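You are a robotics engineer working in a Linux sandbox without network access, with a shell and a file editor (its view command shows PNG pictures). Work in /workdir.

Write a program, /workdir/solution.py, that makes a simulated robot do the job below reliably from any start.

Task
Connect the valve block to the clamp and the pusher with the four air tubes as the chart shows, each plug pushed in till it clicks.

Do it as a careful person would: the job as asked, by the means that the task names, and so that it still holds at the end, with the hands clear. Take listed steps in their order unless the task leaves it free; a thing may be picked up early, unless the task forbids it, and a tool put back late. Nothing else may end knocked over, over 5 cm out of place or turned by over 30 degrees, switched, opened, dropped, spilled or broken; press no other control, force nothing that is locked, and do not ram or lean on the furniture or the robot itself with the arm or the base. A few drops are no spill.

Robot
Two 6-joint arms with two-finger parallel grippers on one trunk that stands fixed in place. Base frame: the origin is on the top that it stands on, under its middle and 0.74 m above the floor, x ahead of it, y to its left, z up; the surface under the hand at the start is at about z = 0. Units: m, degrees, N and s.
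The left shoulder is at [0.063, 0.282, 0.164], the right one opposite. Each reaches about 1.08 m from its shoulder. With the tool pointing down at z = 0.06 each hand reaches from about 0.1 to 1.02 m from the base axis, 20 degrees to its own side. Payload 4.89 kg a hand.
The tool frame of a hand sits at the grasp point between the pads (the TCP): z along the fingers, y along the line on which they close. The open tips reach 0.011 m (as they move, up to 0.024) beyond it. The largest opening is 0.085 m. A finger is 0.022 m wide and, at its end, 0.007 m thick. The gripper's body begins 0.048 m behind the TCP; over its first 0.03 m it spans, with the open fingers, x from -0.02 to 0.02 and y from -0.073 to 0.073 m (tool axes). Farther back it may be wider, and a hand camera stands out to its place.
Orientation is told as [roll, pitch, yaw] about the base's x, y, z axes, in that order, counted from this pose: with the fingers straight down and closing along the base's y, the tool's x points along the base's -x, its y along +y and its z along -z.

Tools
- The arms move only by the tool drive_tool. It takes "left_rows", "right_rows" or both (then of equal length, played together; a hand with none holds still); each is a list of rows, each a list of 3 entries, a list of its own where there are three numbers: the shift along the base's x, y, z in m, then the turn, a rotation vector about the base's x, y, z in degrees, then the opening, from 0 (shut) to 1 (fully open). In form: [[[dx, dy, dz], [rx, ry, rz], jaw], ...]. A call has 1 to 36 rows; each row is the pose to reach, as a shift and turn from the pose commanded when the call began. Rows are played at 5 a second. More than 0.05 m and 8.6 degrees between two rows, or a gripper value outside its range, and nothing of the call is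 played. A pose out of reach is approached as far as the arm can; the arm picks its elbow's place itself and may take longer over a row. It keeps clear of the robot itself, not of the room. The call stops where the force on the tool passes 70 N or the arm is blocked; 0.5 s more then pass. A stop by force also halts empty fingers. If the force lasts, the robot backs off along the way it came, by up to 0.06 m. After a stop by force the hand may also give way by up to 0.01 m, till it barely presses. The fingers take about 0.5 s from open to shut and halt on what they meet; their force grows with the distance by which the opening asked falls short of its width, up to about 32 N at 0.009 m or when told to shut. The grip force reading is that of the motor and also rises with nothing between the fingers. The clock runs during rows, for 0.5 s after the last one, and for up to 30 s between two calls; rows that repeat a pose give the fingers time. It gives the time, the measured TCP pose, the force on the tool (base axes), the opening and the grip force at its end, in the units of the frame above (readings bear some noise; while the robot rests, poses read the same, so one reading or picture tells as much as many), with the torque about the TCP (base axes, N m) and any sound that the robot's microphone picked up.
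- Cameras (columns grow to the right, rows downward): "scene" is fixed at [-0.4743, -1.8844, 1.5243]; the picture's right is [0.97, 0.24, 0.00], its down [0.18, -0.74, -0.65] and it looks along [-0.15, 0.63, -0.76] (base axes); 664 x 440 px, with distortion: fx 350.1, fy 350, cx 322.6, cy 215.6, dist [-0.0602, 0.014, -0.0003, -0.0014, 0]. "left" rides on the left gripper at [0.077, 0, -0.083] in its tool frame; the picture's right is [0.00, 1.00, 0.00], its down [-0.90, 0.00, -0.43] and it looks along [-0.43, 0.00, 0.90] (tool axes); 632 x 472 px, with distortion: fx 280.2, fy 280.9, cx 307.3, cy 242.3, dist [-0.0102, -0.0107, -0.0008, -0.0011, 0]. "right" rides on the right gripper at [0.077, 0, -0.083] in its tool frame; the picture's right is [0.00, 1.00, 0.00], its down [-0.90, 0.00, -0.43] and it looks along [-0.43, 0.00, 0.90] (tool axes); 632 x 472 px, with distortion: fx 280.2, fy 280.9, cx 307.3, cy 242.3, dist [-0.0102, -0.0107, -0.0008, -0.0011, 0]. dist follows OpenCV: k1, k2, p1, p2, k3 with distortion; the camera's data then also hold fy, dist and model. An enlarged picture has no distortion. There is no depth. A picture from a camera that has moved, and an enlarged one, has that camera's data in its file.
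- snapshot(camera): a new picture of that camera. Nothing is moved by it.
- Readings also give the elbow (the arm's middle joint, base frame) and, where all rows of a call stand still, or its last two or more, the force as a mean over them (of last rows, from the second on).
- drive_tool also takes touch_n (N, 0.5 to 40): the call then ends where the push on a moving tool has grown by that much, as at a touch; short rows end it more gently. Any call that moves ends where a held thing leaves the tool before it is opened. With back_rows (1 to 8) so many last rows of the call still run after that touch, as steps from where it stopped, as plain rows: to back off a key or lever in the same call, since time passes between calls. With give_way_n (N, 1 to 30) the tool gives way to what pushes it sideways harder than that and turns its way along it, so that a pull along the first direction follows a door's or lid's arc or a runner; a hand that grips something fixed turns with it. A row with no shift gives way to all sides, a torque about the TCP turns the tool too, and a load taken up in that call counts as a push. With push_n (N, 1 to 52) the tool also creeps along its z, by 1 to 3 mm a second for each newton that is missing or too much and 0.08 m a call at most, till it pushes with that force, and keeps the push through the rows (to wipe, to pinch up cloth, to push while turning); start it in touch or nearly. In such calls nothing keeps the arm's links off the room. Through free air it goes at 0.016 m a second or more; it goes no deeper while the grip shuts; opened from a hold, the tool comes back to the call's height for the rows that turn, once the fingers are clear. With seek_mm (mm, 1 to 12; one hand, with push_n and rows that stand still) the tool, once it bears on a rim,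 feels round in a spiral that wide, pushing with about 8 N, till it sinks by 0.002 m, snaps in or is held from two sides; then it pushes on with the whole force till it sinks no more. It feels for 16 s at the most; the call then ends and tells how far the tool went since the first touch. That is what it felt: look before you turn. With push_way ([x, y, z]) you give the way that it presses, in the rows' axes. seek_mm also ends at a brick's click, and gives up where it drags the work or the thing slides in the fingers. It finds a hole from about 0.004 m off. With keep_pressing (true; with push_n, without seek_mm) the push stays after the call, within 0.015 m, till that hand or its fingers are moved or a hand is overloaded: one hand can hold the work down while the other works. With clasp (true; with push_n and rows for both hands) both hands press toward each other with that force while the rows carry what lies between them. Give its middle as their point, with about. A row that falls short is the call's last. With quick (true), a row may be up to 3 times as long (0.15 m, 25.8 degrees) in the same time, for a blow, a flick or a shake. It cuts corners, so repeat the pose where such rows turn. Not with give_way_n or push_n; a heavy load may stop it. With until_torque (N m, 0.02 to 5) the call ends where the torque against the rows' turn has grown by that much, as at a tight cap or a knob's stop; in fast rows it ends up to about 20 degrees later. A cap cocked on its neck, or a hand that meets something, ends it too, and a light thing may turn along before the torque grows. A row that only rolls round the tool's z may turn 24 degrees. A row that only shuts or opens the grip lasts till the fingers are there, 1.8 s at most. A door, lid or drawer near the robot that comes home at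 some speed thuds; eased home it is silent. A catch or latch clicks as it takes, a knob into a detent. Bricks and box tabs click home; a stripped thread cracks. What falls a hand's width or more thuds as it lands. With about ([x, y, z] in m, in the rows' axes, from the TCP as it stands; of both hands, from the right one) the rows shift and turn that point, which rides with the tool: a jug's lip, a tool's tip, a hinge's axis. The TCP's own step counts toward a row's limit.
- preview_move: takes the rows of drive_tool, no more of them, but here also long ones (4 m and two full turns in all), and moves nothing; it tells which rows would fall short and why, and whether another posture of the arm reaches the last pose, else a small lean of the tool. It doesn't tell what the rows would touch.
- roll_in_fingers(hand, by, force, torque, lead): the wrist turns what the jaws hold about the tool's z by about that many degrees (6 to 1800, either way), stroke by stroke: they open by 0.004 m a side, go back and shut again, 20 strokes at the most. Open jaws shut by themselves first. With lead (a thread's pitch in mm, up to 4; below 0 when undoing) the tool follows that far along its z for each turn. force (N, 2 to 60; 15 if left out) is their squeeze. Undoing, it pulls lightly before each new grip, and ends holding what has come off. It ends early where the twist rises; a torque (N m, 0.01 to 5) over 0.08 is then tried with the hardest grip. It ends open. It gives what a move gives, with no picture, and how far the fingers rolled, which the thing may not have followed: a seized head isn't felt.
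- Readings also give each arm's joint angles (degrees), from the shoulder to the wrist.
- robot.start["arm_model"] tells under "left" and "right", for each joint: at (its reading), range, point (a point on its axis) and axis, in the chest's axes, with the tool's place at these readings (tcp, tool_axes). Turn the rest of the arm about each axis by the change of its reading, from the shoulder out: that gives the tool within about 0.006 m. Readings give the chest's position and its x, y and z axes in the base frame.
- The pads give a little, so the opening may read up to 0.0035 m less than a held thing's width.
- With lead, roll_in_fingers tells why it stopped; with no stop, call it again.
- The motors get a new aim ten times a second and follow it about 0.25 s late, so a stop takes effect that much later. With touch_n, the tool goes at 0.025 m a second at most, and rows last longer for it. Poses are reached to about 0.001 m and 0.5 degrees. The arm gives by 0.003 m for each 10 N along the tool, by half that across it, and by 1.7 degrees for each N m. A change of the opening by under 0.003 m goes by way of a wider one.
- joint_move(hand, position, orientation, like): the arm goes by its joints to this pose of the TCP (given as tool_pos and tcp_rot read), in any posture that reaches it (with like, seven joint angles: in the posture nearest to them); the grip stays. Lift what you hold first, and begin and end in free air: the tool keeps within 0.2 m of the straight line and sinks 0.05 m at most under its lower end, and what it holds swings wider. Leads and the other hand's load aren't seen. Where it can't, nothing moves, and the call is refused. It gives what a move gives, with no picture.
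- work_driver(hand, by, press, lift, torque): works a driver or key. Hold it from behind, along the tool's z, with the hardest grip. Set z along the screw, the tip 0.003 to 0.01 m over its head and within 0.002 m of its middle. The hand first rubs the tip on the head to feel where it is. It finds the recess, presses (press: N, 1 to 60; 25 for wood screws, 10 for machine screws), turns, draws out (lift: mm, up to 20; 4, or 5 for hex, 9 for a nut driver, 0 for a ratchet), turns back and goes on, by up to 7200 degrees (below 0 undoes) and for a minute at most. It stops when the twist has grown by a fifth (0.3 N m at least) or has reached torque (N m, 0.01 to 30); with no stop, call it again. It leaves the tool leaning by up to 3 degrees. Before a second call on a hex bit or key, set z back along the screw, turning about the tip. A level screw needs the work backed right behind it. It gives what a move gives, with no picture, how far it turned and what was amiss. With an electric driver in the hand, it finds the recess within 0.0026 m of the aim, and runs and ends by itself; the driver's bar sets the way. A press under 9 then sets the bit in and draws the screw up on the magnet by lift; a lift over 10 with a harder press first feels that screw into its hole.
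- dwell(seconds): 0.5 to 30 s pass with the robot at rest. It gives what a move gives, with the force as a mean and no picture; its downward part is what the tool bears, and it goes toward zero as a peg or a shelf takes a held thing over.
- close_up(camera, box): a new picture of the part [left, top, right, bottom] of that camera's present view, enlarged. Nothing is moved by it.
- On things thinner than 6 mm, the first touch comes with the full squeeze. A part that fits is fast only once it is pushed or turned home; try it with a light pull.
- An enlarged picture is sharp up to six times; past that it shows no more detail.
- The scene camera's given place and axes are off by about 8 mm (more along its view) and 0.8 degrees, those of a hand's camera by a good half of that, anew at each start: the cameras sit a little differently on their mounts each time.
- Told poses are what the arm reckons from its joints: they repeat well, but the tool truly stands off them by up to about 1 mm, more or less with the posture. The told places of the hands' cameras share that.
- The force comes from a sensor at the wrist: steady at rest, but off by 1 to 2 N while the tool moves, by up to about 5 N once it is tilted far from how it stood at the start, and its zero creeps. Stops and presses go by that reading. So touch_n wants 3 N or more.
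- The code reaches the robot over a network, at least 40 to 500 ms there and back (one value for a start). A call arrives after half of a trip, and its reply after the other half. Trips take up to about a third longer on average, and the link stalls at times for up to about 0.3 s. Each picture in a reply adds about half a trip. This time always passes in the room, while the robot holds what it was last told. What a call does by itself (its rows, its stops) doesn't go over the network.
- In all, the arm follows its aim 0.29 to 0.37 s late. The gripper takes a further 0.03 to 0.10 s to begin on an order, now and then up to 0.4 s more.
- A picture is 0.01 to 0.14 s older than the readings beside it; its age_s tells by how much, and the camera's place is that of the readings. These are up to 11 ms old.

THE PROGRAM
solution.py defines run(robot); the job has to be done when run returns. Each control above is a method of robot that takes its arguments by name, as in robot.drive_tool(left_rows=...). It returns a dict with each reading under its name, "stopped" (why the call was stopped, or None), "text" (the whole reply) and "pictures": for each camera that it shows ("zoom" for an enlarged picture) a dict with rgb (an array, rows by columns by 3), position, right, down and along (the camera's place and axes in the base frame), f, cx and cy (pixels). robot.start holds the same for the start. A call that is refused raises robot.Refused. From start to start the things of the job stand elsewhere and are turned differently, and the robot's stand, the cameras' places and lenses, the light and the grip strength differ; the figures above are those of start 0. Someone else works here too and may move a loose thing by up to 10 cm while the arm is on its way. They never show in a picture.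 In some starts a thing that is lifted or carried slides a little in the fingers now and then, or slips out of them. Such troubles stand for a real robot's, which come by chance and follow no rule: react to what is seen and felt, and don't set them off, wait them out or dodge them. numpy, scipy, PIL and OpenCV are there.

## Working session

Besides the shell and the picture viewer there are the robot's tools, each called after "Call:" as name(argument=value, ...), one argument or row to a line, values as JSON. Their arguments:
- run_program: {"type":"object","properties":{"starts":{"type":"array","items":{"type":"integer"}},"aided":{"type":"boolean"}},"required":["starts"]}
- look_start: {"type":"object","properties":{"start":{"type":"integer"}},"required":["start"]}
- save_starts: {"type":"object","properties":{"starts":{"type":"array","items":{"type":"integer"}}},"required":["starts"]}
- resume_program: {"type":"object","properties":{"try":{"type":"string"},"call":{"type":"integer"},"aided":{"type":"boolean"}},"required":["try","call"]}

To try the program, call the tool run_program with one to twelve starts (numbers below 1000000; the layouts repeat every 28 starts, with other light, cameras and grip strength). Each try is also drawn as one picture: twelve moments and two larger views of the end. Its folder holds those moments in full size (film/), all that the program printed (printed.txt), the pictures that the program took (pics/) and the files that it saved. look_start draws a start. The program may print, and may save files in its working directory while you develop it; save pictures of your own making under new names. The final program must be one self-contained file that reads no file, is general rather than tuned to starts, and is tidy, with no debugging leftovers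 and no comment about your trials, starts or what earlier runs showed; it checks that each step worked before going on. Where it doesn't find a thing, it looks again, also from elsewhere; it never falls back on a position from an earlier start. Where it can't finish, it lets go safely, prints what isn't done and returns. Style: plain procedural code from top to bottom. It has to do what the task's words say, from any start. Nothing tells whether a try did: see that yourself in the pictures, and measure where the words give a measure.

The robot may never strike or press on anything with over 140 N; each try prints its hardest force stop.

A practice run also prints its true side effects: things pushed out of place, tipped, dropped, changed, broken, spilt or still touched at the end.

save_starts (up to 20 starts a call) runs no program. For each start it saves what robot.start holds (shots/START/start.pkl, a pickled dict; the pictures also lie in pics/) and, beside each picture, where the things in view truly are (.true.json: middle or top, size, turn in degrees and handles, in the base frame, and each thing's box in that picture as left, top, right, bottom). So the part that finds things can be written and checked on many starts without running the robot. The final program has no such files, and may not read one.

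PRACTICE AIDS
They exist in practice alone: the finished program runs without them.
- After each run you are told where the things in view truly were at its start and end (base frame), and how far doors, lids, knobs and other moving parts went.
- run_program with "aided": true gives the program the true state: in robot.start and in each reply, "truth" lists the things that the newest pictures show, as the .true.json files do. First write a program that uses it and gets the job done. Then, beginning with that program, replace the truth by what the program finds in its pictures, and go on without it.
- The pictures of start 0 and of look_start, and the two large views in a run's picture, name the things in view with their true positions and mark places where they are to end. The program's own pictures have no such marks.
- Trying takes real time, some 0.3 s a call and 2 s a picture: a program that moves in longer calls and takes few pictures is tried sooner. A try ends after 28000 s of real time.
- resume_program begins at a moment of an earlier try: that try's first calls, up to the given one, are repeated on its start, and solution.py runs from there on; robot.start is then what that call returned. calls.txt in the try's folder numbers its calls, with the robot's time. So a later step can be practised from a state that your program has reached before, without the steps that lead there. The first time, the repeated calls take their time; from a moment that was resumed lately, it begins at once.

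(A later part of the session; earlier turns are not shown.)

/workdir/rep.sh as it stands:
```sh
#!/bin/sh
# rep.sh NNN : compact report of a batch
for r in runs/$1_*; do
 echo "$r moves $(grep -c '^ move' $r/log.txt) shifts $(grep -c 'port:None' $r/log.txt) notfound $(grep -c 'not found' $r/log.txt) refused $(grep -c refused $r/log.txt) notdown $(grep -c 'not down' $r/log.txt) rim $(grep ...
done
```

```bash
cd /workdir; cp -r parts tmp/parts_018; sh rep.sh 019 | sed 's/runs.019_//'; grep -h "^  carried" runs/019_*/log.txt | awk '{gsub(/[][]/,""); f=sqrt($4*$4+$5*$5+$6*$6); if (f>3) print}' | head; grep -H "   stop" runs/019_*/log.txt | cut -c1-200| head; for f in $(grep -l "press 30" runs/01[89]_*/log.txt); do echo $f; grep -B8 -A1 "press 30" $f | grep -v hover | cut -c1-170; done
```

```text
start16 moves 12 shifts 4 notfound 1 refused 4 notdown 0 rim 0 hard 0 regrip 0 lost 0 stops 0 nohover 0 notdone 0
start17 moves 13 shifts 2 notfound 0 refused 7 notdown 0 rim 0 hard 0 regrip 0 lost 1 stops 1 nohover 2 notdone 0
start18 moves 8 shifts 0 notfound 0 refused 0 notdown 0 rim 0 hard 0 regrip 0 lost 0 stops 0 nohover 0 notdone 0
start19 moves 9 shifts 1 notfound 0 refused 0 notdown 0 rim 0 hard 1 regrip 1 lost 0 stops 0 nohover 0 notdone 0
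start21 moves 9 shifts 1 notfound 3 refused 0 notdown 0 rim 0 hard 0 regrip 0 lost 0 stops 0 nohover 0 notdone 0
start22 moves 13 shifts 2 notfound 0 refused 6 notdown 0 rim 6 hard 0 regrip 0 lost 1 stops 1 nohover 0 notdone 0
start23 moves 10 shifts 1 notfound 0 refused 0 notdown 0 rim 0 hard 1 regrip 0 lost 1 stops 1 nohover 0 notdone 0
start25 moves 9 shifts 1 notfound 2 refused 0 notdown 0 rim 0 hard 0 regrip 0 lost 0 stops 0 nohover 0 notdone 0
start26 moves 9 shifts 1 notfound 0 refused 1 notdown 0 rim 0 hard 0 regrip 0 lost 0 stops 0 nohover 0 notdone 0
start27 moves 10 shifts 2 notfound 0 refused 2 notdown 0 rim 0 hard 0 regrip 0 lost 0 stops 0 nohover 0 notdone 0
start29 moves 10 shifts 2 notfound 0 refused 4 notdown 0 rim 0 hard 2 regrip 1 lost 0 stops 0 nohover 0 notdone 0
start39 moves 11 shifts 3 notfound 0 refused 5 notdown 0 rim 0 hard 0 regrip 0 lost 0 stops 0 nohover 0 notdone 0
runs/019_start17/log.txt:   stop stopped in row 7 (left hand): the held thing left the tool; the commanded pose is now the  [-0.0066 0.0002 0.0015]
runs/019_start22/log.txt:   stop stopped in row 11 (right hand): the held thing left the tool; the commanded pose is now th [-0.005 0 0.0124]
runs/019_start23/log.txt:   stop stopped in row 8 (right hand): the held thing left the tool; the commanded pose is now the [-0.0479 0.0005 0.0021]
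runs/018_start13/log.txt
 move (1, black, CLAMP OPEN) 33 {hand:left, point:[0.2242 0.3078 0.0075], yaw:-35.8, lean:(12, 0), opening:0.032, at:0, port:1, cost:0.7142} None
  gap 0.017
  carried True 0.0167 [-0.5 -0.2 0.9]
  tip [-0.0969 1.341 0.8084] [29.34 0 -13.63] ([32 0.1 -12.9], 7)
  in False 0.004203 [2.5 0.7 0.3]
  press 17 False [-14.78 0.5452 0.3354] [0 -0.1 -0.6] 0.0167
  press 34 False [-17.78 0.4495 -1.065] [-2.9 0.3 2.7] 0.0167
  press 30 True [-11.33 -0.7962 -0.1] [-3.1 -0.4 2.2] 0.0167
 move (1, black, CLAMP OPEN) 36 {hand:left, point:[0.2915 0.3074 0.0075], yaw:48.8, lean:(6, 0), opening:0.032, at:0.3, port:CLAMP OPEN, cost:0.2809} None
runs/018_start5/log.txt
 move (4, black, PUSHER OPEN) 13 {hand:right, point:[0.3223 0.0118 0.0075], yaw:-10.91, lean:(0, 0), opening:0.032, at:0.276, port:4, cost:0.02181} None
  gap 0.0167
  carried True 0.0148 [0 0.3 -0.2]
  tip [-0.0001 -0.9477 1.853] [30 0 -17.7] ([28.7 3.2 -13.9], 13)
  in True 0.004559 [-7.2 1.3 -0.8]
  press 17 False [-13.25 -0.5175 -0.499] [-1.3 -0.2 -0.3] 0.0148
  press 34 False [-11.15 -0.221 -1.399] [-0.9 -0.7 0.2] 0.0148
  press 30 True [-10.11 1.046 1] [1.4 -0.3 -0.3] 0.0148
 move (4, black, PUSHER OPEN) 16 {hand:right, point:[0.3216 -0.2062 0.0075], yaw:-21.5, lean:(0, 0), opening:0.032, at:0.288, port:PUSHER OPEN, cost:0.043} None
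runs/019_start19/log.txt
 move (1, black, CLAMP OPEN) 35 {hand:left, point:[0.2683 0.3462 0.0075], yaw:33.83, lean:(12, 0), opening:0.032, at:0.306, port:CLAMP OPEN, cost:0.601} None
  gap 0.0163
  carried True 0.0167 [-0.4 -0.4 -0.3]
  tip [-0.1905 0.2164 1.532] [29.34 0 -13.63] ([28.9 -0 -13.3], 7)
  in True 0.003818 [-7.6 -0.9 0.9]
  press 17 False [-15.3 -0.3372 0.7029] [-0.8 -0.3 -0.1] 0.0148
  press 34 False [-20.2 -0.436 -0.9971] [0.1 -0.3 -1.8] 0.0148
  press 30 True [-11.76 0.0102 1.6] [-2.3 -1.6 1.8] 0.0148
 inspect (1, black, CLAMP OPEN) True 0
runs/019_start29/log.txt
 move (4, black, PUSHER OPEN) 16 {hand:right, point:[0.2354 -0.1141 0.0075], yaw:55.72, lean:(0, 0), opening:0.032, at:0.306, port:4, cost:0.1114} None
  gap 0.0168
  carried True 0.0168 [0 -0.8 -0.1]
  tip [0.0052 2.17 -3.668] [30 -0 -17.7] ([27.9 0 -20], -9)
  in True 0.005022 [-3.4 -0.8 -2.6]
  press 17 False [-12.22 -0.6454 -1.663] [-0.4 0 -4] 0.0168
  press 34 False [-10.02 -0.5528 -0.9632] [-0.9 0.6 -5.1] 0.0151
  press 30 True [-9.345 -1.65 0.5] [1.7 -2.5 -5.3] 0.0147
 move (3, blue, PUSHER SHUT) 19 {hand:right, point:[0.2044 -0.1992 0.003], yaw:8.792, lean:(0, 0), opening:0.022, at:0.228, port:None, cost:2.28} ([0.1444 -0.1692 0.003],
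```

```bash
cd /workdir && grep -v -E "refused|^  gap" runs/019_start22/log.txt | cut -c1-190 | sed -n 1,70p; echo; grep -v -E "refused|^  gap" runs/019_start17/log.txt | grep -B3 -A6 -E "hover \(\)|stop" | cut -c1-190
```

```text
calibrated right 6 36 [0.4039 -0.0218 -0.0967] [-0.0021 0.0008 0.0007 -0.006 0.0089 0.0002] 0.1099
calibrated left 6 35 [0.4051 -0.0213 0.009] [0.0057 -0.0018 0.0006 -0.0041 -0.0052 -0.0105] 0.1106
 move (4, black, PUSHER OPEN) 13 {hand:right, point:[0.3205 -0.0527 0.0075], yaw:-16.74, lean:(0, 0), opening:0.032, at:0.282, port:4, cost:0.03347} None
  hover (([-0.0003 0.0005 0], -1.318))
  carried True 0.0167 [-0.8 0 -0.1]
  tip [-0.0067 -1.122 -0.6525] [30 0 -17.7] ([31.5 0.7 -18.5], -0)
  in True 0.005065 [-4 -0.4 0.5]
  press 17 True [-7.694 0.2097 0.2999] [-1.2 0.5 -0.5] 0.0167
 move (4, black, PUSHER OPEN) 16 {hand:right, point:[0.3097 -0.2721 0.0075], yaw:-30.18, lean:(0, 0), opening:0.032, at:0.288, port:PUSHER OPEN, cost:0.06037} None
  hover (([0.0012 0.001 0], 2.553))
  carried True 0.0164 [-0.6 0.6 0]
  tip [0 -0.816 -0.1503] [30 -0 -17.7] ([30.6 0.4 -16.6], -0)
  in True 0.00507 [-4.6 2.5 -1.6]
  press 17 True [-6.159 0.825 -1.15] [-1.4 0.4 -0.5] 0.0164
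 move (3, blue, PUSHER SHUT) 19 {hand:right, point:[0.2496 -0.1382 0.003], yaw:-3.399, lean:(0, 0), opening:0.022, at:0.246, port:None, cost:1.217} ([0.2196 -0.1082 0.003], -3.399)
  carried True 0.0053 [0.3 -0.6 -0.7]
 move (3, blue, PUSHER SHUT) 20 {hand:right, point:[0.2723 -0.1198 0.0075], yaw:-17.21, lean:(0, 0), opening:0.032, at:0.282, port:3, cost:0.2191} None
  hover (([0.0002 0.0006 0], 0.3057))
   stop stopped in row 11 (right hand): the held thing left the tool; the commanded pose is now th [-0.005 0 0.0124]
  carried False 0 [-0.6 0.5 0.2]
 move (3, blue, PUSHER SHUT) 22 {hand:right, point:[0.2259 -0.2703 0.0075], yaw:-40.03, lean:(0, -8), opening:0.032, at:0, port:PUSHER SHUT, cost:0.6465} None
  hover (([0.0009 0.0014 0], 0.4059))
  carried True 0.0152 [-0.6 -0.2 0]
  tip [-0.004 -1.146 -2.578] [30 0 -20.68] ([30.6 0.3 -22.4], -0)
  in True 0.005031 [-5.3 1.6 0.8]
  press 17 True [-6.133 0.6266 -0.3472] [-2.2 0.4 -0.2] 0.0152
 move (3, blue, PUSHER SHUT) 25 {hand:right, point:[0.3438 -0.0555 0.0075], yaw:9.673, lean:(0, 0), opening:0.032, at:0.294, port:3, cost:0.2091} None
  hover (([0.0012 0.0006 0], -1.24))
  carried True 0.0149 [-0.5 -0.3 0]
  tip [-0.006 -0.8244 2.606] [30 0 -17.7] ([31.7 0.9 -14.9], -0)
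  in True 0.004682 [-3.9 2.4 1]
  press 17 True [-8.361 0.3649 -0.0413] [-1.1 0.7 0] 0.0149
 move (2, blue, CLAMP SHUT) 28 {hand:right, point:[0.3072 0.0132 0.0075], yaw:-0.8671, lean:(0, 0), opening:0.032, at:0, port:2, cost:0.06073} None
  hover (([0.0001 0.0004 0], 0.8419))
  carried True 0.0167 [-0.3 -0.1 -0.4]
  tip [-0.0041 -1.04 0.2428] [30 0 -17.7] ([31.8 0.5 -17.7], -0)
  in True 0.005398 [-4.6 1.6 1.5]
  press 17 True [-8.328 0.0666 0.8952] [-1.4 -1 -0.8] 0.0167
 move (2, blue, CLAMP SHUT) 31 {hand:left, point:[0.3098 0.1771 0.0075], yaw:27.56, lean:(0, 0), opening:0.032, at:0.294, port:CLAMP SHUT, cost:0.2051} None
  hover (([0.0022 0.0011 0], -1.041))
  carried True 0.0149 [-0.1 0 -0.3]
  tip [-0.0154 -1.62 4.016] [30 -0 -17.7] ([31.5 -0.7 -14.8], 1)
  in False 0.0005065 [0.8 -0.3 1.2]
  carried True 0.0149 [0.7 -0.3 -0.3]
  tip [0.025 -1.297 5.218] [29.49 -0 -17.7] ([30.9 -0.3 -14.1], 1)
  in False -0.001515 [-0.7 -0.5 0.1]
  carried True 0.0149 [0.6 -0.2 -0.2]
  tip [0.0193 -1.505 4.018] [31.01 -0 -17.7] ([30.8 -0.1 -14.2], 1)
  in True 0.004895 [-3.5 -1.5 0]
  press 17 True [-8.07 -0.5607 0.2978] [-0.6 -0.4 -0.1] 0.0149
 move (1, black, CLAMP OPEN) 36 {hand:left, point:[0.2418 0.2019 0.0075], yaw:-11.79, lean:(0, -8), opening:0.032, at:0, port:1, cost:0.4236} None
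  hover (([0.0003 0.0002 0], -0.9735))
  carried True 0.0155 [-0.3 -0.2 0.2]
  tip [0.0051 -1.52 -1.489] [30 0 -20.68] ([29.2 0.2 -22.3], -0)
  in True 0.004424 [-4.6 1.7 1.5]
  press 17 True [-7.064 0.226 0.1988] [-1.1 -0.8 -0.5] 0.0152
 move (1, black, CLAMP OPEN) 39 {hand:left, point:[0.2792 0.2515 0.0075], yaw:51.3, lean:(0, 0), opening:0.032, at:0.3, port:CLAMP OPEN, cost:0.1026} None
  hover (([-0.0003 0.0004 0], -1.138))
  carried True 0.0149 [-0.3 -0.2 0.1]
  tip [-0.0085 -1.225 4.844] [30 -0 -17.7] ([30.9 -0.2 -14.7], 2)
  in False -0.001336 [-1.6 -0.5 0.1]
  carried True 0.0149 [0.7 -0.3 -0.5]
  tip [-0.0119 -0.9268 3.875] [31.34 -0 -17.7] ([31.2 -0.1 -14.5], 2)
  in False 0.001727 [0.3 1.5 0.5]
  carried True 0.0149 [0.7 -0.2 -0.3]
  tip [0.0348 -1.454 5.679] [29.61 -0 -17.7] ([31.1 -0 -13.5], 2)
  in False 9.179e-05 [0.4 -0.6 1.3]
  carried True 0.0149 [0.7 -0.5 0]
  tip [0.0029 -1.282 5.48] [29.52 -0 -17.7] ([30.7 -0.3 -13.4], 3)
  in False -0.00177 [-1.6 -0.9 -0.3]

  in True 0.005616 [-3.5 3.9 1.6]
  press 17 True [-7.335 0.9663 -0.6636] [0.5 0.1 -0.6] 0.0163
 move (2, blue, CLAMP SHUT) 33 {hand:left, point:[0.3172 0.2153 0.0075], yaw:-5.448, lean:(0, 0), opening:0.032, at:0.288, port:CLAMP SHUT, cost:0.1902} None
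  hover ()
 move (2, blue, CLAMP SHUT) 35 {hand:left, point:[0.2991 0.0569 0.0075], yaw:-7.301, lean:(0, 0), opening:0.032, at:0, port:2, cost:0.7796} None
  hover (([-0.0002 0.0004 0], 0.911))
   stop stopped in row 7 (left hand): the held thing left the tool; the commanded pose is now the  [-0.0066 0.0002 0.0015]
  carried False 0 [0.2 0.1 0.1]
 move (2, blue, CLAMP SHUT) 37 {hand:left, point:[0.3172 0.215 0.0075], yaw:-5.324, lean:(0, 0), opening:0.032, at:0.282, port:CLAMP SHUT, cost:0.9703} None
  hover ()
 move (2, blue, CLAMP SHUT) 39 {hand:left, point:[0.2995 0.0542 0.0075], yaw:-6.804, lean:(0, 0), opening:0.032, at:0, port:2, cost:1.574} None
  hover (([-0.0005 0 0], 0.2464))
  carried True 0.0166 [-0.2 0.2 0.1]
  tip [-0.0024 -1.409 -0.0138] [30 -0 -17.7] ([30.6 -0.3 -17.4], -0)
  in True 0.004559 [-4.8 0.2 1.3]
  press 17 True [-6.711 -0.1362 -0.2614] [-0.5 -0.9 -0.6] 0.0166
```

```bash
cd /workdir && wc -l parts/*.py solution.py && cat parts/p1_base.py parts/p2_ports.py
```

```text
    48 parts/dev.py
   254 parts/p1_base.py
   127 parts/p2_ports.py
   134 parts/p3_plugs.py
   131 parts/p4_tubes.py
   258 parts/p5_plan.py
   157 parts/p6_act.py
   131 parts/p7_run.py
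    53 parts/t_one.py
    12 parts/t_survey.py
  1240 solution.py
  2545 total
"""Connects the valve block to the clamp and the pusher with four push-in air tubes."""
import itertools

import cv2
import numpy as np
from scipy import ndimage
from scipy.optimize import least_squares
from scipy.spatial import cKDTree
from scipy.spatial.transform import Rotation

# The tubing chart: valve port, colour of the tube, port at the cylinder.
CHART = [("1", "black", "CLAMP OPEN"), ("2", "blue", "CLAMP SHUT"),
         ("3", "blue", "PUSHER SHUT"), ("4", "black", "PUSHER OPEN")]

# The ports lie in one row on the fixture: metres to the left of its middle.
PORTS = {"CLAMP OPEN": 0.27, "CLAMP SHUT": 0.19, "1": 0.075, "2": 0.025,
         "3": -0.025, "4": -0.075, "PUSHER SHUT": -0.19, "PUSHER OPEN": -0.27}
PORT_Z = 0.05
RING_RADII = (0.0057, 0.0098)

# A plug, measured back from its tip: brass stem, hexagon, collar in the tube's colour.
STEM, HEX_END, PLUG_END = 0.012, 0.039, 0.047
STEM_RADIUS, HEX_RADIUS, COLLAR_RADIUS, TUBE_RADIUS = 0.003, 0.0083, 0.0058, 0.003
PLUG_Z = 0.0075
TUBE_LENGTH, TRACE_STEP = 0.285, 0.006

HANDS = ("left", "right")
SIDE = {"left": 1, "right": -1}
FULL_GAP = 0.085
UPPER_ARM, FOREARM = 0.425, 0.392
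LEFT_LIMIT = 0.48           # elbow and wrist stay to the right of this, off the wall
UP = np.array([0.0, 0.0, 1.0])

GRIP_BACK = 0.030           # the middle of the pads behind a held plug's tip
GRIP_Z, HOVER_Z = 0.0252, 0.085
TABLE_START, TABLE_CELL = (-0.05, -0.7, -180.0), (0.015, 0.015, 15.0)
DRAG_Z, PORT_CARRY_Z, HIGH_CARRY_Z = 0.045, 0.07, 0.097


# ---------------------------------------------------------------- geometry

def turn(yaw=0.0, pitch=0.0, roll=0.0):
    """The hand's turn from pointing straight down, as a matrix."""
    return Rotation.from_euler("xyz", np.stack(np.broadcast_arrays(roll, pitch, yaw), axis=-1), degrees=True).as_matrix()


def heading(yaw):
    angle = np.radians(yaw)
    return np.stack([np.cos(angle), np.sin(angle), np.zeros_like(angle)], axis=-1)


def yaw_of(vector):
    return np.degrees(np.arctan2(vector[..., 1], vector[..., 0]))


def wrap(degrees):
    return (degrees + 180.0) % 360.0 - 180.0


def unit(vector):
    return vector / np.linalg.norm(vector, axis=-1, keepdims=True)


def in_reach(hand, position, rotation):
    """Whether an arm reaches tool poses without folding up, wringing its wrist or sticking out sideways."""
    side, along = SIDE[hand], -rotation[..., 2]
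    hub = position - 0.242 * along - [0.06, 0.42 * side, 0.164]
    radius = np.hypot(hub[..., 0], hub[..., 1])
    swing = yaw_of(hub) + side * np.degrees(np.arcsin(0.134 / np.maximum(radius, 0.15)))
    ahead, link = heading(swing), unit(np.cross(along, heading(swing + 90)))
    wrist = hub - 0.1 * link * np.sign((link * ahead).sum(axis=-1, keepdims=True))
    out, up = (wrist * ahead).sum(axis=-1), wrist[..., 2]
    bend = np.arccos(np.clip((out ** 2 + up ** 2 - UPPER_ARM ** 2 - FOREARM ** 2) / (2 * UPPER_ARM * FOREARM), -1, 1))
    rise = np.arctan2(up, out) + np.arctan2(FOREARM * np.sin(bend), UPPER_ARM + FOREARM * np.cos(bend))
    leftmost = 0.42 * side + np.maximum(ahead[..., 1] * UPPER_ARM * np.cos(rise), ahead[..., 1] * out)
    return ((radius > 0.15) & (abs(np.degrees(bend) - 90) < 68) & (leftmost < LEFT_LIMIT)
            & (abs(wrap(yaw_of(rotation[..., 0])) - swing) < 165))


# ---------------------------------------------------------------- moving

def take_reply(job, reply):
    job["readings"].update({k: v for k, v in reply.items() if k.startswith(HANDS)})
    job["clicked"] |= "snap" in str(reply.get("heard"))


def tool_pose(job, hand):
    roll, pitch, yaw = job["readings"][hand + "_tcp_rot"]
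    return np.array(job["readings"][hand + "_tool_pos"]), turn(yaw, pitch, roll)


def force(job, hand):
    return np.array(job["readings"][hand + "_contact_force"])


def gap(job, hand):
    return job["readings"][hand + "_finger_gap"]


def rows_through(start, poses, jaw, step):
    """Rows that lead from the start pose through the poses in straight, even steps."""
    rows = []
    for (p0, r0), (p1, r1) in zip([start] + poses, poses):
        swing = Rotation.from_matrix(r1 @ r0.T).as_rotvec()
        count = int(max(1, np.ceil(np.linalg.norm(p1 - p0) / step), np.ceil(np.linalg.norm(swing) / 0.135)))
        for share in np.arange(1, count + 1) / count:
            rows.append((p0 + share * (p1 - p0), Rotation.from_rotvec(share * swing).as_matrix() @ r0, jaw))
    return rows


def as_steps(start, rows):
    return [[(p - start[0]).tolist(), Rotation.from_matrix(r @ start[1].T).as_rotvec(degrees=True).tolist(), jaw]
            for p, r, jaw in rows]


def move(job, hand, poses, opening=None, step=0.045, rest=1, **options):
    """Drives a hand through poses (position, rotation). Returns whether it went all the way unhindered."""
    if opening is not None:
        job["jaw"][hand] = min(1.0, opening / FULL_GAP)
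    poses = [(np.array(p, float), r) for p, r in poses]
    rows = rows_through(job["aim"][hand], poses, job["jaw"][hand], step)
    rows += rows[-1:] * rest
    while rows:
        batch, rows = rows[:36], rows[36:]
        reply = job["robot"].drive_tool(**{hand + "_rows": as_steps(job["aim"][hand], batch)}, **options)
        take_reply(job, reply)
        job["aim"][hand] = batch[-1][:2]
        if reply["stopped"] or not arrived(job, hand, batch[-1][0], 0.015):
            debug("   stop", str(reply["stopped"])[:90], tool_pose(job, hand)[0] - batch[-1][0]) if "as much as" not in str(reply["stopped"]) else 0
            job["aim"][hand] = tool_pose(job, hand)
            return False
    return True


def set_opening(job, hand, opening):
    move(job, hand, [job["aim"][hand]], opening=opening)


def arrived(job, hand, position, within):
    return np.linalg.norm(tool_pose(job, hand)[0] - position) < within


def is_clear(job, hand, poses):
    """Whether the robot can follow the poses without meeting itself."""
    if not all(in_reach(hand, np.array(p), r) for p, r in poses):
        return False
    rows = as_steps(job["aim"][hand], [(np.array(p), r, job["jaw"][hand]) for p, r in poses])
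    return "fall short" not in job["robot"].preview_move(**{hand + "_rows": rows})["text"]


def park(job, hand):
    """Takes a hand up and aside, out of the other one's way."""
    side = SIDE[hand]
    home = np.array([0.37, 0.37 * side, 0.62])
    position, rotation = job["aim"][hand]
    if np.linalg.norm(position - home) > 0.02:
        lifted = np.array([position[0], position[1], max(position[2], 0.14)])
        halfway = np.array([0.40, side * max(side * position[1], 0.05), max(position[2], 0.30)])
        move(job, hand, [(lifted, rotation), (halfway, turn()), (home, turn())], rest=0)


def other(hand):
    return "left" if hand == "right" else "right"


def travel(job, hand, position, rotation, opening=None):
    """Takes an empty hand to a pose by way of a safe height, with the other hand parked."""
    park(job, other(hand))
    here, facing = job["aim"][hand]
    position = np.array(position, float)
    poses = []
    if here[2] < 0.14 and np.linalg.norm((position - here)[:2]) > 0.03:
        poses.append((np.array([here[0], here[1], 0.14]), facing))
    if here[2] > 0.4:
        middle = SIDE[hand] * max(SIDE[hand] * (here[1] + position[1]) / 2, 0.05)
        poses.append((np.array([0.41, middle, max(0.3, position[2])]), turn()))
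    if position[2] < 0.14 and np.linalg.norm((position - here)[:2]) > 0.03:
        poses.append((np.array([position[0], position[1], 0.14]), rotation))
    move(job, hand, poses + [(position, rotation)], opening=opening)
    job["aim"][hand] = tool_pose(job, hand)
    return arrived(job, hand, position, 0.008)


# ---------------------------------------------------------------- cameras

def view_of(picture, hand):
    """A picture with its lens, and its place as the robot tells it."""
    u, _, vt = np.linalg.svd(np.column_stack([picture["right"], picture["down"], picture["along"]]))
    return {"hand": hand, "rgb": np.asarray(picture["rgb"]),
            "told": (np.array(picture["position"], float), u @ vt),
            "lens": np.array([[picture["f"], 0, picture["cx"]],
                              [0, picture.get("fy", picture["f"]), picture["cy"]], [0, 0, 1.0]]),
            "dist": np.array(picture.get("dist", np.zeros(5)), float)}


def mounted(view, mount):
    """The view with its camera's place corrected by the mount's error (shift, turn)."""
    position, axes = view["told"]
    return dict(view, eye=position + axes @ mount[:3], axes=axes @ Rotation.from_rotvec(mount[3:]).as_matrix())


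def look(job, hand, box=None):
    robot = job["robot"]
    reply = robot.snapshot(camera=hand) if box is None else robot.close_up(camera=hand, box=box)
    view = mounted(view_of(next(iter(reply["pictures"].values())), hand), job["mount"][hand])
    return dict(view, tool=tool_pose(job, hand), gap=gap(job, hand))


def project(view, points):
    """Pixels of points in the base frame, for an array of any shape."""
    local = (np.asarray(points) - view["eye"]) @ view["axes"]
    depth = np.maximum(local[..., 2], 1e-3)
    x, y = np.clip(local[..., 0] / depth, -1.6, 1.6), np.clip(local[..., 1] / depth, -1.6, 1.6)
    k1, k2, p1, p2, k3 = view["dist"]
    r2 = x * x + y * y
    radial = 1 + r2 * (k1 + r2 * (k2 + r2 * k3))
    xd = x * radial + 2 * p1 * x * y + p2 * (r2 + 2 * x * x)
    yd = y * radial + p1 * (r2 + 2 * y * y) + 2 * p2 * x * y
    lens = view["lens"]
    return np.stack([lens[0, 0] * xd + lens[0, 2], lens[1, 1] * yd + lens[1, 2]], axis=-1)


def rays(view, pixels):
    flat = cv2.undistortPoints(np.asarray(pixels, float).reshape(-1, 1, 2), view["lens"], view["dist"])[:, 0]
    return np.column_stack([flat, np.ones(len(flat))]) @ view["axes"].T


def on_plane(view, pixels, point, normal=UP):
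    """Where the pixels' rays meet a plane."""
    ways = rays(view, pixels)
    return view["eye"] + ways * (((point - view["eye"]) @ normal) / (ways @ normal))[:, None]


def sample(image, pixels, outside=0):
    """The image's values at an array of pixels."""
    shape = pixels.shape[:-1]
    flat = pixels.reshape(-1, shape[-1], 2).astype(np.float32)
    values = cv2.remap(image, flat[..., 0], flat[..., 1], cv2.INTER_LINEAR,
                       borderMode=cv2.BORDER_CONSTANT, borderValue=(outside,) * 4)
    return values.reshape(shape + image.shape[2:])


def colours(view):
    """Brightness, blueness and brassiness of each pixel, free of the camera's colour cast."""
    rgb = cv2.GaussianBlur(view["rgb"].astype(np.float32), (0, 0), 0.6)
    light = rgb.mean(axis=2)
    plain = (light > 60) & (light < 235) & (np.ptp(rgb, axis=2) < 0.25 * light)
    grey = np.median(rgb[plain], axis=0) if plain.sum() > 500 else np.full(3, 128.0)
    red, green, blue = np.moveaxis(rgb / grey.astype(np.float32), 2, 0)
    light = (red + green + blue) / 3
    return {"light": light, "blue": (blue - red) / (light + 0.25),
            "brass": (0.6 * red + 0.4 * green - blue) / (light + 0.25)}


# ---------------------------------------------------------------- the ports

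def port_place(fixture, name):
    """A port's mouth, for a fixture given as (x, y, yaw of the way into the ports)."""
    return np.array([fixture[0], fixture[1], PORT_Z]) + PORTS[name] * heading(fixture[2] + 90)


def guess_fixture(view):
    """Finds the row of blue port rings in a picture. Returns the fixture, or None."""
    blue = colours(view)["blue"]
    count, _, stats, middles = cv2.connectedComponentsWithStats((blue > 0.16).astype(np.uint8))
    if count < 6:
        return None
    spots = on_plane(view, middles[1:], PORT_Z * UP)
    scale = np.linalg.norm(spots - view["eye"], axis=1) / view["lens"][0, 0]
    width = stats[1:, 2:4].max(axis=1) * scale
    spots = spots[(width > 0.014) & (width < 0.036) & (stats[1:, 4] > 12)][:, :2]
    offsets = np.array(list(PORTS.values()))
    best = (4, None)
    for first in spots:
        for second in spots:
            way = first - second
            length = np.linalg.norm(way)
            if length < 0.09 or abs(wrap(yaw_of(way) - 90)) > 45:
                continue
            for high, low in zip(*np.nonzero(abs((offsets[:, None] - offsets) / length - 1) < 0.08)):
                stride = way / (offsets[high] - offsets[low])
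                middle = first - offsets[high] * stride
                misses = np.linalg.norm(middle + offsets[:, None, None] * stride - spots, axis=2).min(axis=1)
                score = np.clip(1.3 - misses / 0.006, 0, 1).sum()
                if score > best[0]:
                    best = (score, np.array([middle[0], middle[1], yaw_of(way) - 90]))
    return best[1]


def find_ring(view, tint, place, yaw, reach):
    """The pixel of a port ring's centre near its expected place; None unless it shows whole."""
    cell = 0.0004
    inner, outer = RING_RADII
    half = int((outer + 0.003) / cell)
    grid = np.arange(-half - int(reach / cell), half + int(reach / cell) + 1) * cell
    left = heading(yaw + 90)
    pixels = project(view, place + grid[None, :, None] * left + grid[:, None, None] * UP)
    patch = sample(tint["blue"], pixels)
    radius = np.hypot(*np.mgrid[-half:half + 1, -half:half + 1]) * cell
    ring = cv2.GaussianBlur(((radius > inner) & (radius < outer)).astype(np.float32), (0, 0), 2.0)
    match = cv2.matchTemplate(patch, ring, cv2.TM_CCOEFF_NORMED)
    row, column = np.unravel_index(np.argmax(match), match.shape)
    if match[row, column] < 0.75 or not (0 < row < len(match) - 1 and 0 < column < len(match) - 1):
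        return None
    window = np.s_[row:row + 2 * half + 1, column:column + 2 * half + 1]
    light = sample(tint["light"], pixels)[window]
    around = light[(radius > outer + 0.001) & (radius < outer + 0.003)]
    if patch[window][ring > 0.8].mean() < 0.15 or around.min() < 0.5 * np.median(around):
        return None
    shift = []
    for a, b, c in (match[row, column - 1:column + 2], match[row - 1:row + 2, column]):
        shift.append(0.5 * (a - c) / (a - 2 * b + c) * cell)
    return project(view, place + (grid[column + half] + shift[0]) * left + (grid[row + half] + shift[1]) * UP)


def sight_rings(view, fixture, reach):
    """The rings that a view shows from in front: (view, port, pixel) for each."""
    tint = colours(view)
    sightings = []
    for name in PORTS:
        place = port_place(fixture, name)
        if unit(place - view["eye"]) @ heading(fixture[2]) > 0.3:
            pixel = find_ring(view, tint, place, fixture[2], reach)
            if pixel is not None:
                sightings.append((view, name, pixel))
    return sightings


def fit_fixture(sightings, fixture, mount):
    """Fits the fixture's place and the camera mount's error to the ring sightings of one hand."""
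    def misses(x):
        pixels = [project(mounted(view, x[3:]), port_place(x[:3], name)) - pixel for view, name, pixel in sightings]
        return np.concatenate(pixels + [x[3:6] * 0.2 / 0.006, x[6:] * 0.2 / 0.01])

    fit = least_squares(misses, np.r_[fixture, mount], loss="soft_l1", f_scale=0.4,
                        x_scale=[0.001, 0.001, 0.1] + [0.001] * 3 + [0.002] * 3)
    return fit.x[:3], fit.x[3:], float(np.median(abs(fit.fun[:-6])))


def search_fixture(job, hand):
    """Looks over the bench from several places till the row of ports shows."""
    for x, y, z, pitch in [(0.24, -0.06, 0.23, -10), (0.24, 0.08, 0.2, -18), (0.26, -0.18, 0.2, -18),
                           (0.34, -0.05, 0.22, -15), (0.2, -0.08, 0.18, -5)]:
        travel(job, hand, [x, -SIDE[hand] * y, z], turn(0, pitch), FULL_GAP)
        fixture = guess_fixture(look(job, hand))
        if fixture is not None:
            return fixture
    return None


def calibrate(job, hand, fixture):
    """Views the ports from several sides to learn both their place and how the camera sits."""
    park(job, other(hand))
    sightings, job["mount"][hand] = [], np.zeros(6)
    stations = [(0.0, 0.17, 0.19, 0, -12), (0.10, 0.14, 0.16, -35, -12), (-0.10, 0.14, 0.16, 35, -12),
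                (0.0, 0.13, 0.125, 0, -25), (0.14, 0.13, 0.17, 5, 0), (-0.14, 0.13, 0.17, -5, 0),
                (0.0, 0.12, 0.16, -40, -10), (0.0, 0.12, 0.16, 40, -10),
                (0.2, 0.13, 0.16, -45, -10), (-0.2, 0.13, 0.16, 45, -10)]
    views = []
    for left, back, height, yaw, pitch in stations:
        rotation = turn(fixture[2] + yaw, pitch)
        eye = np.array([fixture[0], fixture[1], PORT_Z + height]) + turn(fixture[2]) @ [-back, left, 0]
        position = eye - rotation @ [-0.077, 0, 0.083]
        position[2] = max(position[2], 0.155)
        if not is_clear(job, hand, [(position, rotation)]) or not travel(job, hand, position, rotation, FULL_GAP):
            continue
        views.append(look(job, hand))
        sightings += sight_rings(views[-1], fixture, 0.016)
        if len(sightings) >= 4:
            fixture, job["mount"][hand], _ = fit_fixture(sightings, fixture, job["mount"][hand])
        yaws = [yaw_of(view["tool"][1][:, 0]) for view in views]
        if len(views) >= 6 and np.ptp(yaws) > 60:
            break
    sightings = [s for view in views for s in sight_rings(mounted(view, job["mount"][hand]), fixture, 0.004)]
    if len(sightings) >= 12:
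        fixture, job["mount"][hand], miss = fit_fixture(sightings, fixture, job["mount"][hand])
        debug("calibrated", hand, len(views), len(sightings), fixture, job["mount"][hand], miss)
        if miss < 0.6:
            job["fixture"][hand] = fixture
```

```bash
cd /workdir && cat parts/p3_plugs.py parts/p4_tubes.py
```

```text
# ---------------------------------------------------------------- the plugs

def materials(view):
    """How surely each pixel shows brass, a blue or black tube, or a part of the robot, from 0 to 1."""
    if "materials" not in view:
        tint = colours(view)
        size = int(0.024 * view["lens"][0, 0] / view["eye"][2]) | 1
        square = np.ones((size, size), np.uint8)
        ground = cv2.morphologyEx(cv2.GaussianBlur(tint["light"], (0, 0), 1.5), cv2.MORPH_CLOSE, square)
        ground = np.minimum(ground, 1.15 * cv2.blur(ground, (2 * size, 2 * size)))
        dark = (1 - tint["light"] / np.maximum(ground, 0.05)) * (ground > 0.4)
        blue = np.clip((tint["blue"] - 0.12) / 0.28, 0, 1)
        brass = np.clip((tint["brass"] - 0.09) / 0.16, 0, 1)
        black = np.clip((dark - 0.27) / 0.25, 0, 1) * np.clip(1 - 2 * (blue + brass), 0, 1)
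        hidden = (ground < 0.4) | (cv2.dilate(cv2.erode(blue, square), square, iterations=2) > 0.3)
        view["materials"] = {"brass": brass, "blue": blue * ~hidden, "black": (black * ~hidden).astype(np.float32),
                             "hidden": hidden.astype(np.float32)}
    return view["materials"]


def beneath(view, loops):
    """The view with what the finished tubes cover marked as hidden."""
    maps = materials(view)
    cover = np.zeros_like(maps["hidden"])
    for loop in loops:
        line = np.vstack([plug_point(loop["ends"][0], HEX_END), loop["path"], plug_point(loop["ends"][1], HEX_END)])
        width = 0.0085 * view["lens"][0, 0] / (view["eye"][2] - PORT_Z) + 1
        cv2.polylines(cover, [project(view, line).round().astype(np.int32)], False, 1.0, int(round(width)))
    return dict(view, materials=dict(maps, blue=maps["blue"] * (1 - cover), black=maps["black"] * (1 - cover),
                                     hidden=np.maximum(maps["hidden"], cover)))


def plug_outline(view, ways, tip, way):
    """Soft masks of a plug's stem and of its collar with the tube's start, along unit rays."""
    offset = view["eye"] - tip
    cosine = ways @ -way
    sine = np.sqrt(1 - cosine ** 2)
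    distance = (offset @ -way * cosine - ways @ offset) / sine ** 2
    back = offset @ -way + distance * cosine
    aside = abs(np.cross(ways, way) @ offset) / sine
    blur = np.linalg.norm(offset) * (2.0 / view["lens"][0, 0]) + 0.0006

    def cylinder(first, last, radius):
        bulge = np.sqrt(np.maximum(radius ** 2 - aside ** 2, 0)) * abs(cosine)
        inside = np.minimum(radius - aside, np.minimum(back - first, last - back) * sine + bulge)
        return np.clip(0.5 + inside / blur, 0, 1)

    stem, body = cylinder(0, STEM, STEM_RADIUS), cylinder(STEM, HEX_END, HEX_RADIUS)
    tail = np.maximum(cylinder(HEX_END, PLUG_END, COLLAR_RADIUS), cylinder(PLUG_END, PLUG_END + 0.02, TUBE_RADIUS))
    if offset @ -way > HEX_END / 2:
        return stem * (1 - body), tail
    return stem, tail * (1 - body)


def pixels_near(view, first, last, reach):
    """The pixels within a distance of a line in space, and their unit rays."""
    ends = project(view, np.array([first, last]))
    scale = view["lens"][0, 0] / ((first + last) / 2 - view["eye"]).dot(view["axes"][:, 2])
    mask = np.zeros(view["rgb"].shape[:2], np.uint8)
    cv2.line(mask, *[tuple(int(c) for c in end) for end in ends], 1, int(2 * reach * scale) + 1)
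    every = 1 + len(rows) // 5000
    rows, columns = rows[::every], columns[::every]
    if len(rows) < 20:
        return None
    ways = rays(view, np.column_stack([columns, rows]))
    return (rows, columns), ways / np.linalg.norm(ways, axis=1)[:, None]


def fit_plug(view, colour, tip, yaw):
    """Refines the pose of a plug that lies on the bench. Returns the plug with a score up to 1."""
    near = pixels_near(view, tip, tip - 0.045 * heading(yaw), 0.012)
    if near is None:
        return None
    brass, tail, hidden = (materials(view)[name][near[0]] for name in ("brass", colour, "hidden"))

    def outline(x):
        return plug_outline(view, near[1], np.array([x[0], x[1], PLUG_Z]), heading(x[2]))

    def misses(x):
        stem_mask, tail_mask = outline(x)
        return np.r_[(stem_mask - brass) * (1 - hidden), 0.6 * (tail_mask - tail) * (1 - hidden)]

    x = least_squares(misses, [tip[0], tip[1], yaw], x_scale=[0.001, 0.001, 2], max_nfev=15).x
    stem_seen, tail_seen = ((mask @ shown) / max(mask @ (mask * (1 - 0.7 * hidden)), 1)
                            for mask, shown in zip(outline(x), (brass, tail)))
    tip = np.array([x[0], x[1], PLUG_Z])
    body = project(view, tip - np.linspace(0.02, 0.03, 5)[None, :, None] * heading(x[2]))
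    stain = max(sample(materials(view)[name], body).mean() for name in ("brass", "blue"))
    return {"colour": colour, "tip": tip, "yaw": wrap(x[2]),
            "score": min(stem_seen, 1) ** 0.5 * min(tail_seen, 1) * (1 - stain)}


def plug_point(plug, back):
    return plug["tip"] - np.multiply.outer(back, heading(plug["yaw"]))


def fixture_depth(fixture, points):
    """How far points lie behind the fixture's face; below zero before or beside it."""
    offset = (np.asarray(points) - [fixture[0], fixture[1], 0]) @ turn(fixture[2])
    return np.minimum(offset[..., 0], 0.42 - abs(offset[..., 1]))


def find_plugs(view, fixture):
    """The plugs that lie loose on the bench in a view."""
    maps = materials(view)
    _, _, stats, middles = cv2.connectedComponentsWithStats((maps["brass"] > 0.5).astype(np.uint8))
    candidates = []
    for area, middle in zip(stats[1:, 4], middles[1:]):
        spot = on_plane(view, middle, PLUG_Z * UP)[0]
        distance = np.linalg.norm(spot - view["eye"])
        area = area * (distance / view["lens"][0, 0]) ** 2
        if fixture_depth(fixture, spot) > 0.002 or distance > 0.6 or not 8e-6 < area < 4e-4 or rays(view, middle)[0, 2] > -0.2:
            continue
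        yaws = np.arange(0, 360, 5.0)
        ways = heading(yaws)
        slant = np.clip(ways @ (spot - view["eye"]) / view["eye"][2], 0, 1.5)
        tips = spot + ways * (0.006 - 0.0057 * slant)[:, None]
        line = project(view, tips[:, None] - np.array([.02, .025, .03, .041, .044, .047, .051, .055])[:, None] * ways[:, None])
        for colour in ("blue", "black"):
            seen = sample(maps[colour], line)
            score = (seen + 0.4 * sample(maps["hidden"], line))[:, 3:].mean(axis=1) - 0.7 * seen[:, :3].mean(axis=1)
            score = ndimage.gaussian_filter1d(score, 0.7, mode="wrap")
            for k in np.nonzero((score > 0.3) & (score == ndimage.maximum_filter1d(score, 5, mode="wrap")))[0]:
                candidates.append(fit_plug(view, colour, tips[k], yaws[k]))
    plugs = []
    for plug in sorted(filter(None, candidates), key=lambda plug: -plug["score"]):
        rivals = [np.linalg.norm(plug_point(plug, back) - plug_point(kept, back))
                  for kept in plugs for back in (0.005, 0.025, 0.043)]
        if plug["score"] > 0.45 and min(rivals, default=1) > 0.0055:
            plugs.append(plug)
    return plugs


# ---------------------------------------------------------------- the tubes

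def seated_plug(fixture, port, colour):
    return {"colour": colour, "port": port, "yaw": fixture[2],
            "tip": port_place(fixture, port) + STEM * heading(fixture[2])}


def tube_start(view, plug):
    """Where on the bench a plug's tube seems to leave the collar, and in which direction."""
    first, second = on_plane(view, project(view, plug_point(plug, [PLUG_END, PLUG_END + 0.01])), TUBE_RADIUS * UP)
    return first, yaw_of(second - first)


def trace(view, plug, others):
    """Follows a plug's tube through a view. For each other plug: (cost, path) of the best way to it."""
    maps = materials(view)
    own = cv2.GaussianBlur(maps[plug["colour"]], (0, 0), 0.8)
    cover = np.maximum(maps["blue" if plug["colour"] == "black" else "black"], maps["hidden"])
    evidence = np.maximum(own, 0.6 * cv2.dilate(cover, np.ones((3, 3), np.uint8)))
    ends = [tube_start(view, end) for end in others]
    point, yaw = tube_start(view, plug)
    paths, yaws, costs = point[None, None], np.array([yaw]), np.zeros(1)
    bends = np.arange(-24.0, 25.0, 6.0)
    best = [(np.inf, None)] * len(others)
    heights = np.array([(0.0, 0.015, 0.04)[("port" in plug) + ("port" in end)] for end in others])
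    lengths = TUBE_LENGTH * view["eye"][2] / (view["eye"][2] - heights)
    for step in range(1, int(1.3 * TUBE_LENGTH / TRACE_STEP)):
        yaws = yaws[:, None] + bends
        points = paths[:, -1, None] + TRACE_STEP * heading(yaws)
        costs = costs[:, None] + 1 - sample(evidence, project(view, points)) + 0.3 * (bends / 24) ** 2
        points, yaws, costs = points.reshape(-1, 3), yaws.ravel(), costs.ravel()
        order = np.argsort(costs)
        cells = np.round(np.column_stack([points[order, :2] / 0.003, yaws[order] / 12]))
        keep = order[np.sort(np.unique(cells, axis=0, return_index=True)[1])[:400]]
        paths = np.concatenate([paths[keep // len(bends)], points[keep, None]], axis=1)
        yaws, costs = yaws[keep], costs[keep]
        for k, (point, yaw) in enumerate(ends if step * TRACE_STEP > 0.75 * TUBE_LENGTH else []):
            there = (np.linalg.norm(paths[:, -1] - point, axis=1) < 0.005) & (abs(wrap(yaws - yaw + 180)) < 45)
            if there.any():
                cost = costs[there][0] / step + 3 * max(0, abs(step * TRACE_STEP - lengths[k]) - 0.012)
                best[k] = min(best[k], (cost, paths[there][0]), key=lambda found: found[0])
    return best


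def raised_path(view, path, ends):
    """A traced path in space: a tube stands out level from a port and sinks toward a loose plug."""
    length = np.arange(len(path)) * TRACE_STEP
    heights = np.full(len(length), TUBE_RADIUS)
    seated = ["port" in end for end in ends]
    for held, run in zip(seated, (length, length[::-1])):
        if held:
            heights = np.maximum(heights, np.interp(run, [0, 0.06, 0.18], [PORT_Z, 0.04, 0.04 if all(seated) else 0]))
    share = (view["eye"][2] - heights) / (view["eye"][2] - TUBE_RADIUS)
    return view["eye"] + (path - view["eye"]) * share[:, None]


def find_tubes(view, plugs):
    """Pairs the plugs of a view by the tubes between them, such that the pairs fit best all told."""
    tubes = []
    for colour in ("blue", "black"):
        alike, links = [plug for plug in plugs if plug["colour"] == colour], []
        for k, plug in enumerate(alike[:-1]):
            links += [{"ends": (plug, end), "cost": cost, "path": raised_path(view, path, (plug, end)),
                       "seated": ("port" in plug) + ("port" in end)}
                      for end, (cost, path) in zip(alike[k + 1:], trace(view, plug, alike[k + 1:])) if cost < 0.2]
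        choices = [choice for count in range(3) for choice in itertools.combinations(links, count)
                   if len({id(end) for link in choice for end in link["ends"]}) == 2 * count]
        tubes += min(choices, key=lambda choice: sum(link["cost"] - 0.2 for link in choice))
    return tubes


def find_loop(view, ends):
    """The finished tube between two seated plugs; where the view doesn't show it, its usual arc."""
    found = find_tubes(view, ends)
    if found:
        return dict(found[0], seen=True)
    first, last = (plug_point(end, PLUG_END) for end in ends)
    angles = np.linspace(0, np.pi, 48)[:, None]
    bulge = 0.152 - 0.37 * np.linalg.norm(last - first)
    path = first + (last - first) * (1 - np.cos(angles)) / 2 - np.sin(angles) * (bulge * heading(ends[0]["yaw"]) + 0.01 * UP)
    return {"ends": ends, "path": path, "seated": 2, "seen": False}


def finer(path):
    steps = np.arange(0, len(path) - 0.9, 1 / 3)
    return np.column_stack([np.interp(steps, np.arange(len(path)), column) for column in path.T])


def plug_body(plug):
    """Points along a plug's middle and sides."""
    sides = plug_point(plug, np.linspace(STEM, HEX_END, 7))
    aside = HEX_RADIUS * heading(plug["yaw"] + 90)
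    return np.vstack([plug_point(plug, np.linspace(0, PLUG_END, 10)), sides + aside, sides - aside])


def lies_under(view, tube, upper):
    """Whether a finished tube, or one of the other colour, passes over a tube."""
    colour, above = tube["ends"][0]["colour"], upper["ends"][0]["colour"]
    path = finer(tube["path"])
    if upper["seated"] == 2:
        low = np.vstack([path[path[:, 2] < 0.025]] + [plug_body(end) for end in tube["ends"] if "port" not in end])
        return cKDTree(finer(upper["path"])[:, :2]).query(low[:, :2])[0].min() < 0.004
    pixels = project(view, path)
    crossing = cKDTree(project(view, finer(upper["path"]))).query(pixels)[0] < 1.5
    seen = sample(materials(view)[above] - materials(view)[colour], pixels[None])[0]
    return bool(crossing.any()) and seen[crossing].mean() > 0


def read_bench(view, fixture, seated):
    """What a view from above shows: finished and unfinished tubes, and points of all that is in the fingers' way."""
    held = {port: seated_plug(fixture, port, colour) for port, colour in seated.items()}
    loops = [find_loop(view, (held[valve], held[cylinder])) for valve, _, cylinder in CHART if {valve, cylinder} <= set(held)]
    begun = [plug for plug in held.values() if not any(plug is end for loop in loops for end in loop["ends"])]
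    view = beneath(view, [loop for loop in loops if loop["seen"]])
    loose = find_plugs(view, fixture)
    tubes = find_tubes(view, begun + loose)
    for tube in tubes:
        tube["under"] = [upper for upper in tubes + loops if upper is not tube and lies_under(view, tube, upper)]
    maps = materials(view)
    bodies = [plug_body(plug) for plug in list(held.values()) + loose]
    paths = [finer(tube["path"]) for tube in tubes + loops]
    stray = (maps["blue"] + maps["black"] + maps["brass"] > 0.8).astype(np.uint8)
    scale = view["lens"][0, 0] / view["eye"][2]
    for line, width in [(path, 0.024) for path in paths] + [(body[:10], 0.04) for body in bodies]:
        cv2.polylines(stray, [project(view, line).astype(np.int32)], False, 0, int(width * scale))
    pixels = np.argwhere(cv2.morphologyEx(stray, cv2.MORPH_OPEN, np.ones((3, 3), np.uint8)))[::6, ::-1]
    spots = on_plane(view, np.vstack([[0, 0], pixels]), TUBE_RADIUS * UP)
    return {"view": view, "fixture": fixture, "tubes": tubes, "loops": loops, "loose": loose,
            "things": np.vstack([spots[fixture_depth(fixture, spots) < -0.008]] + bodies + paths)}
```

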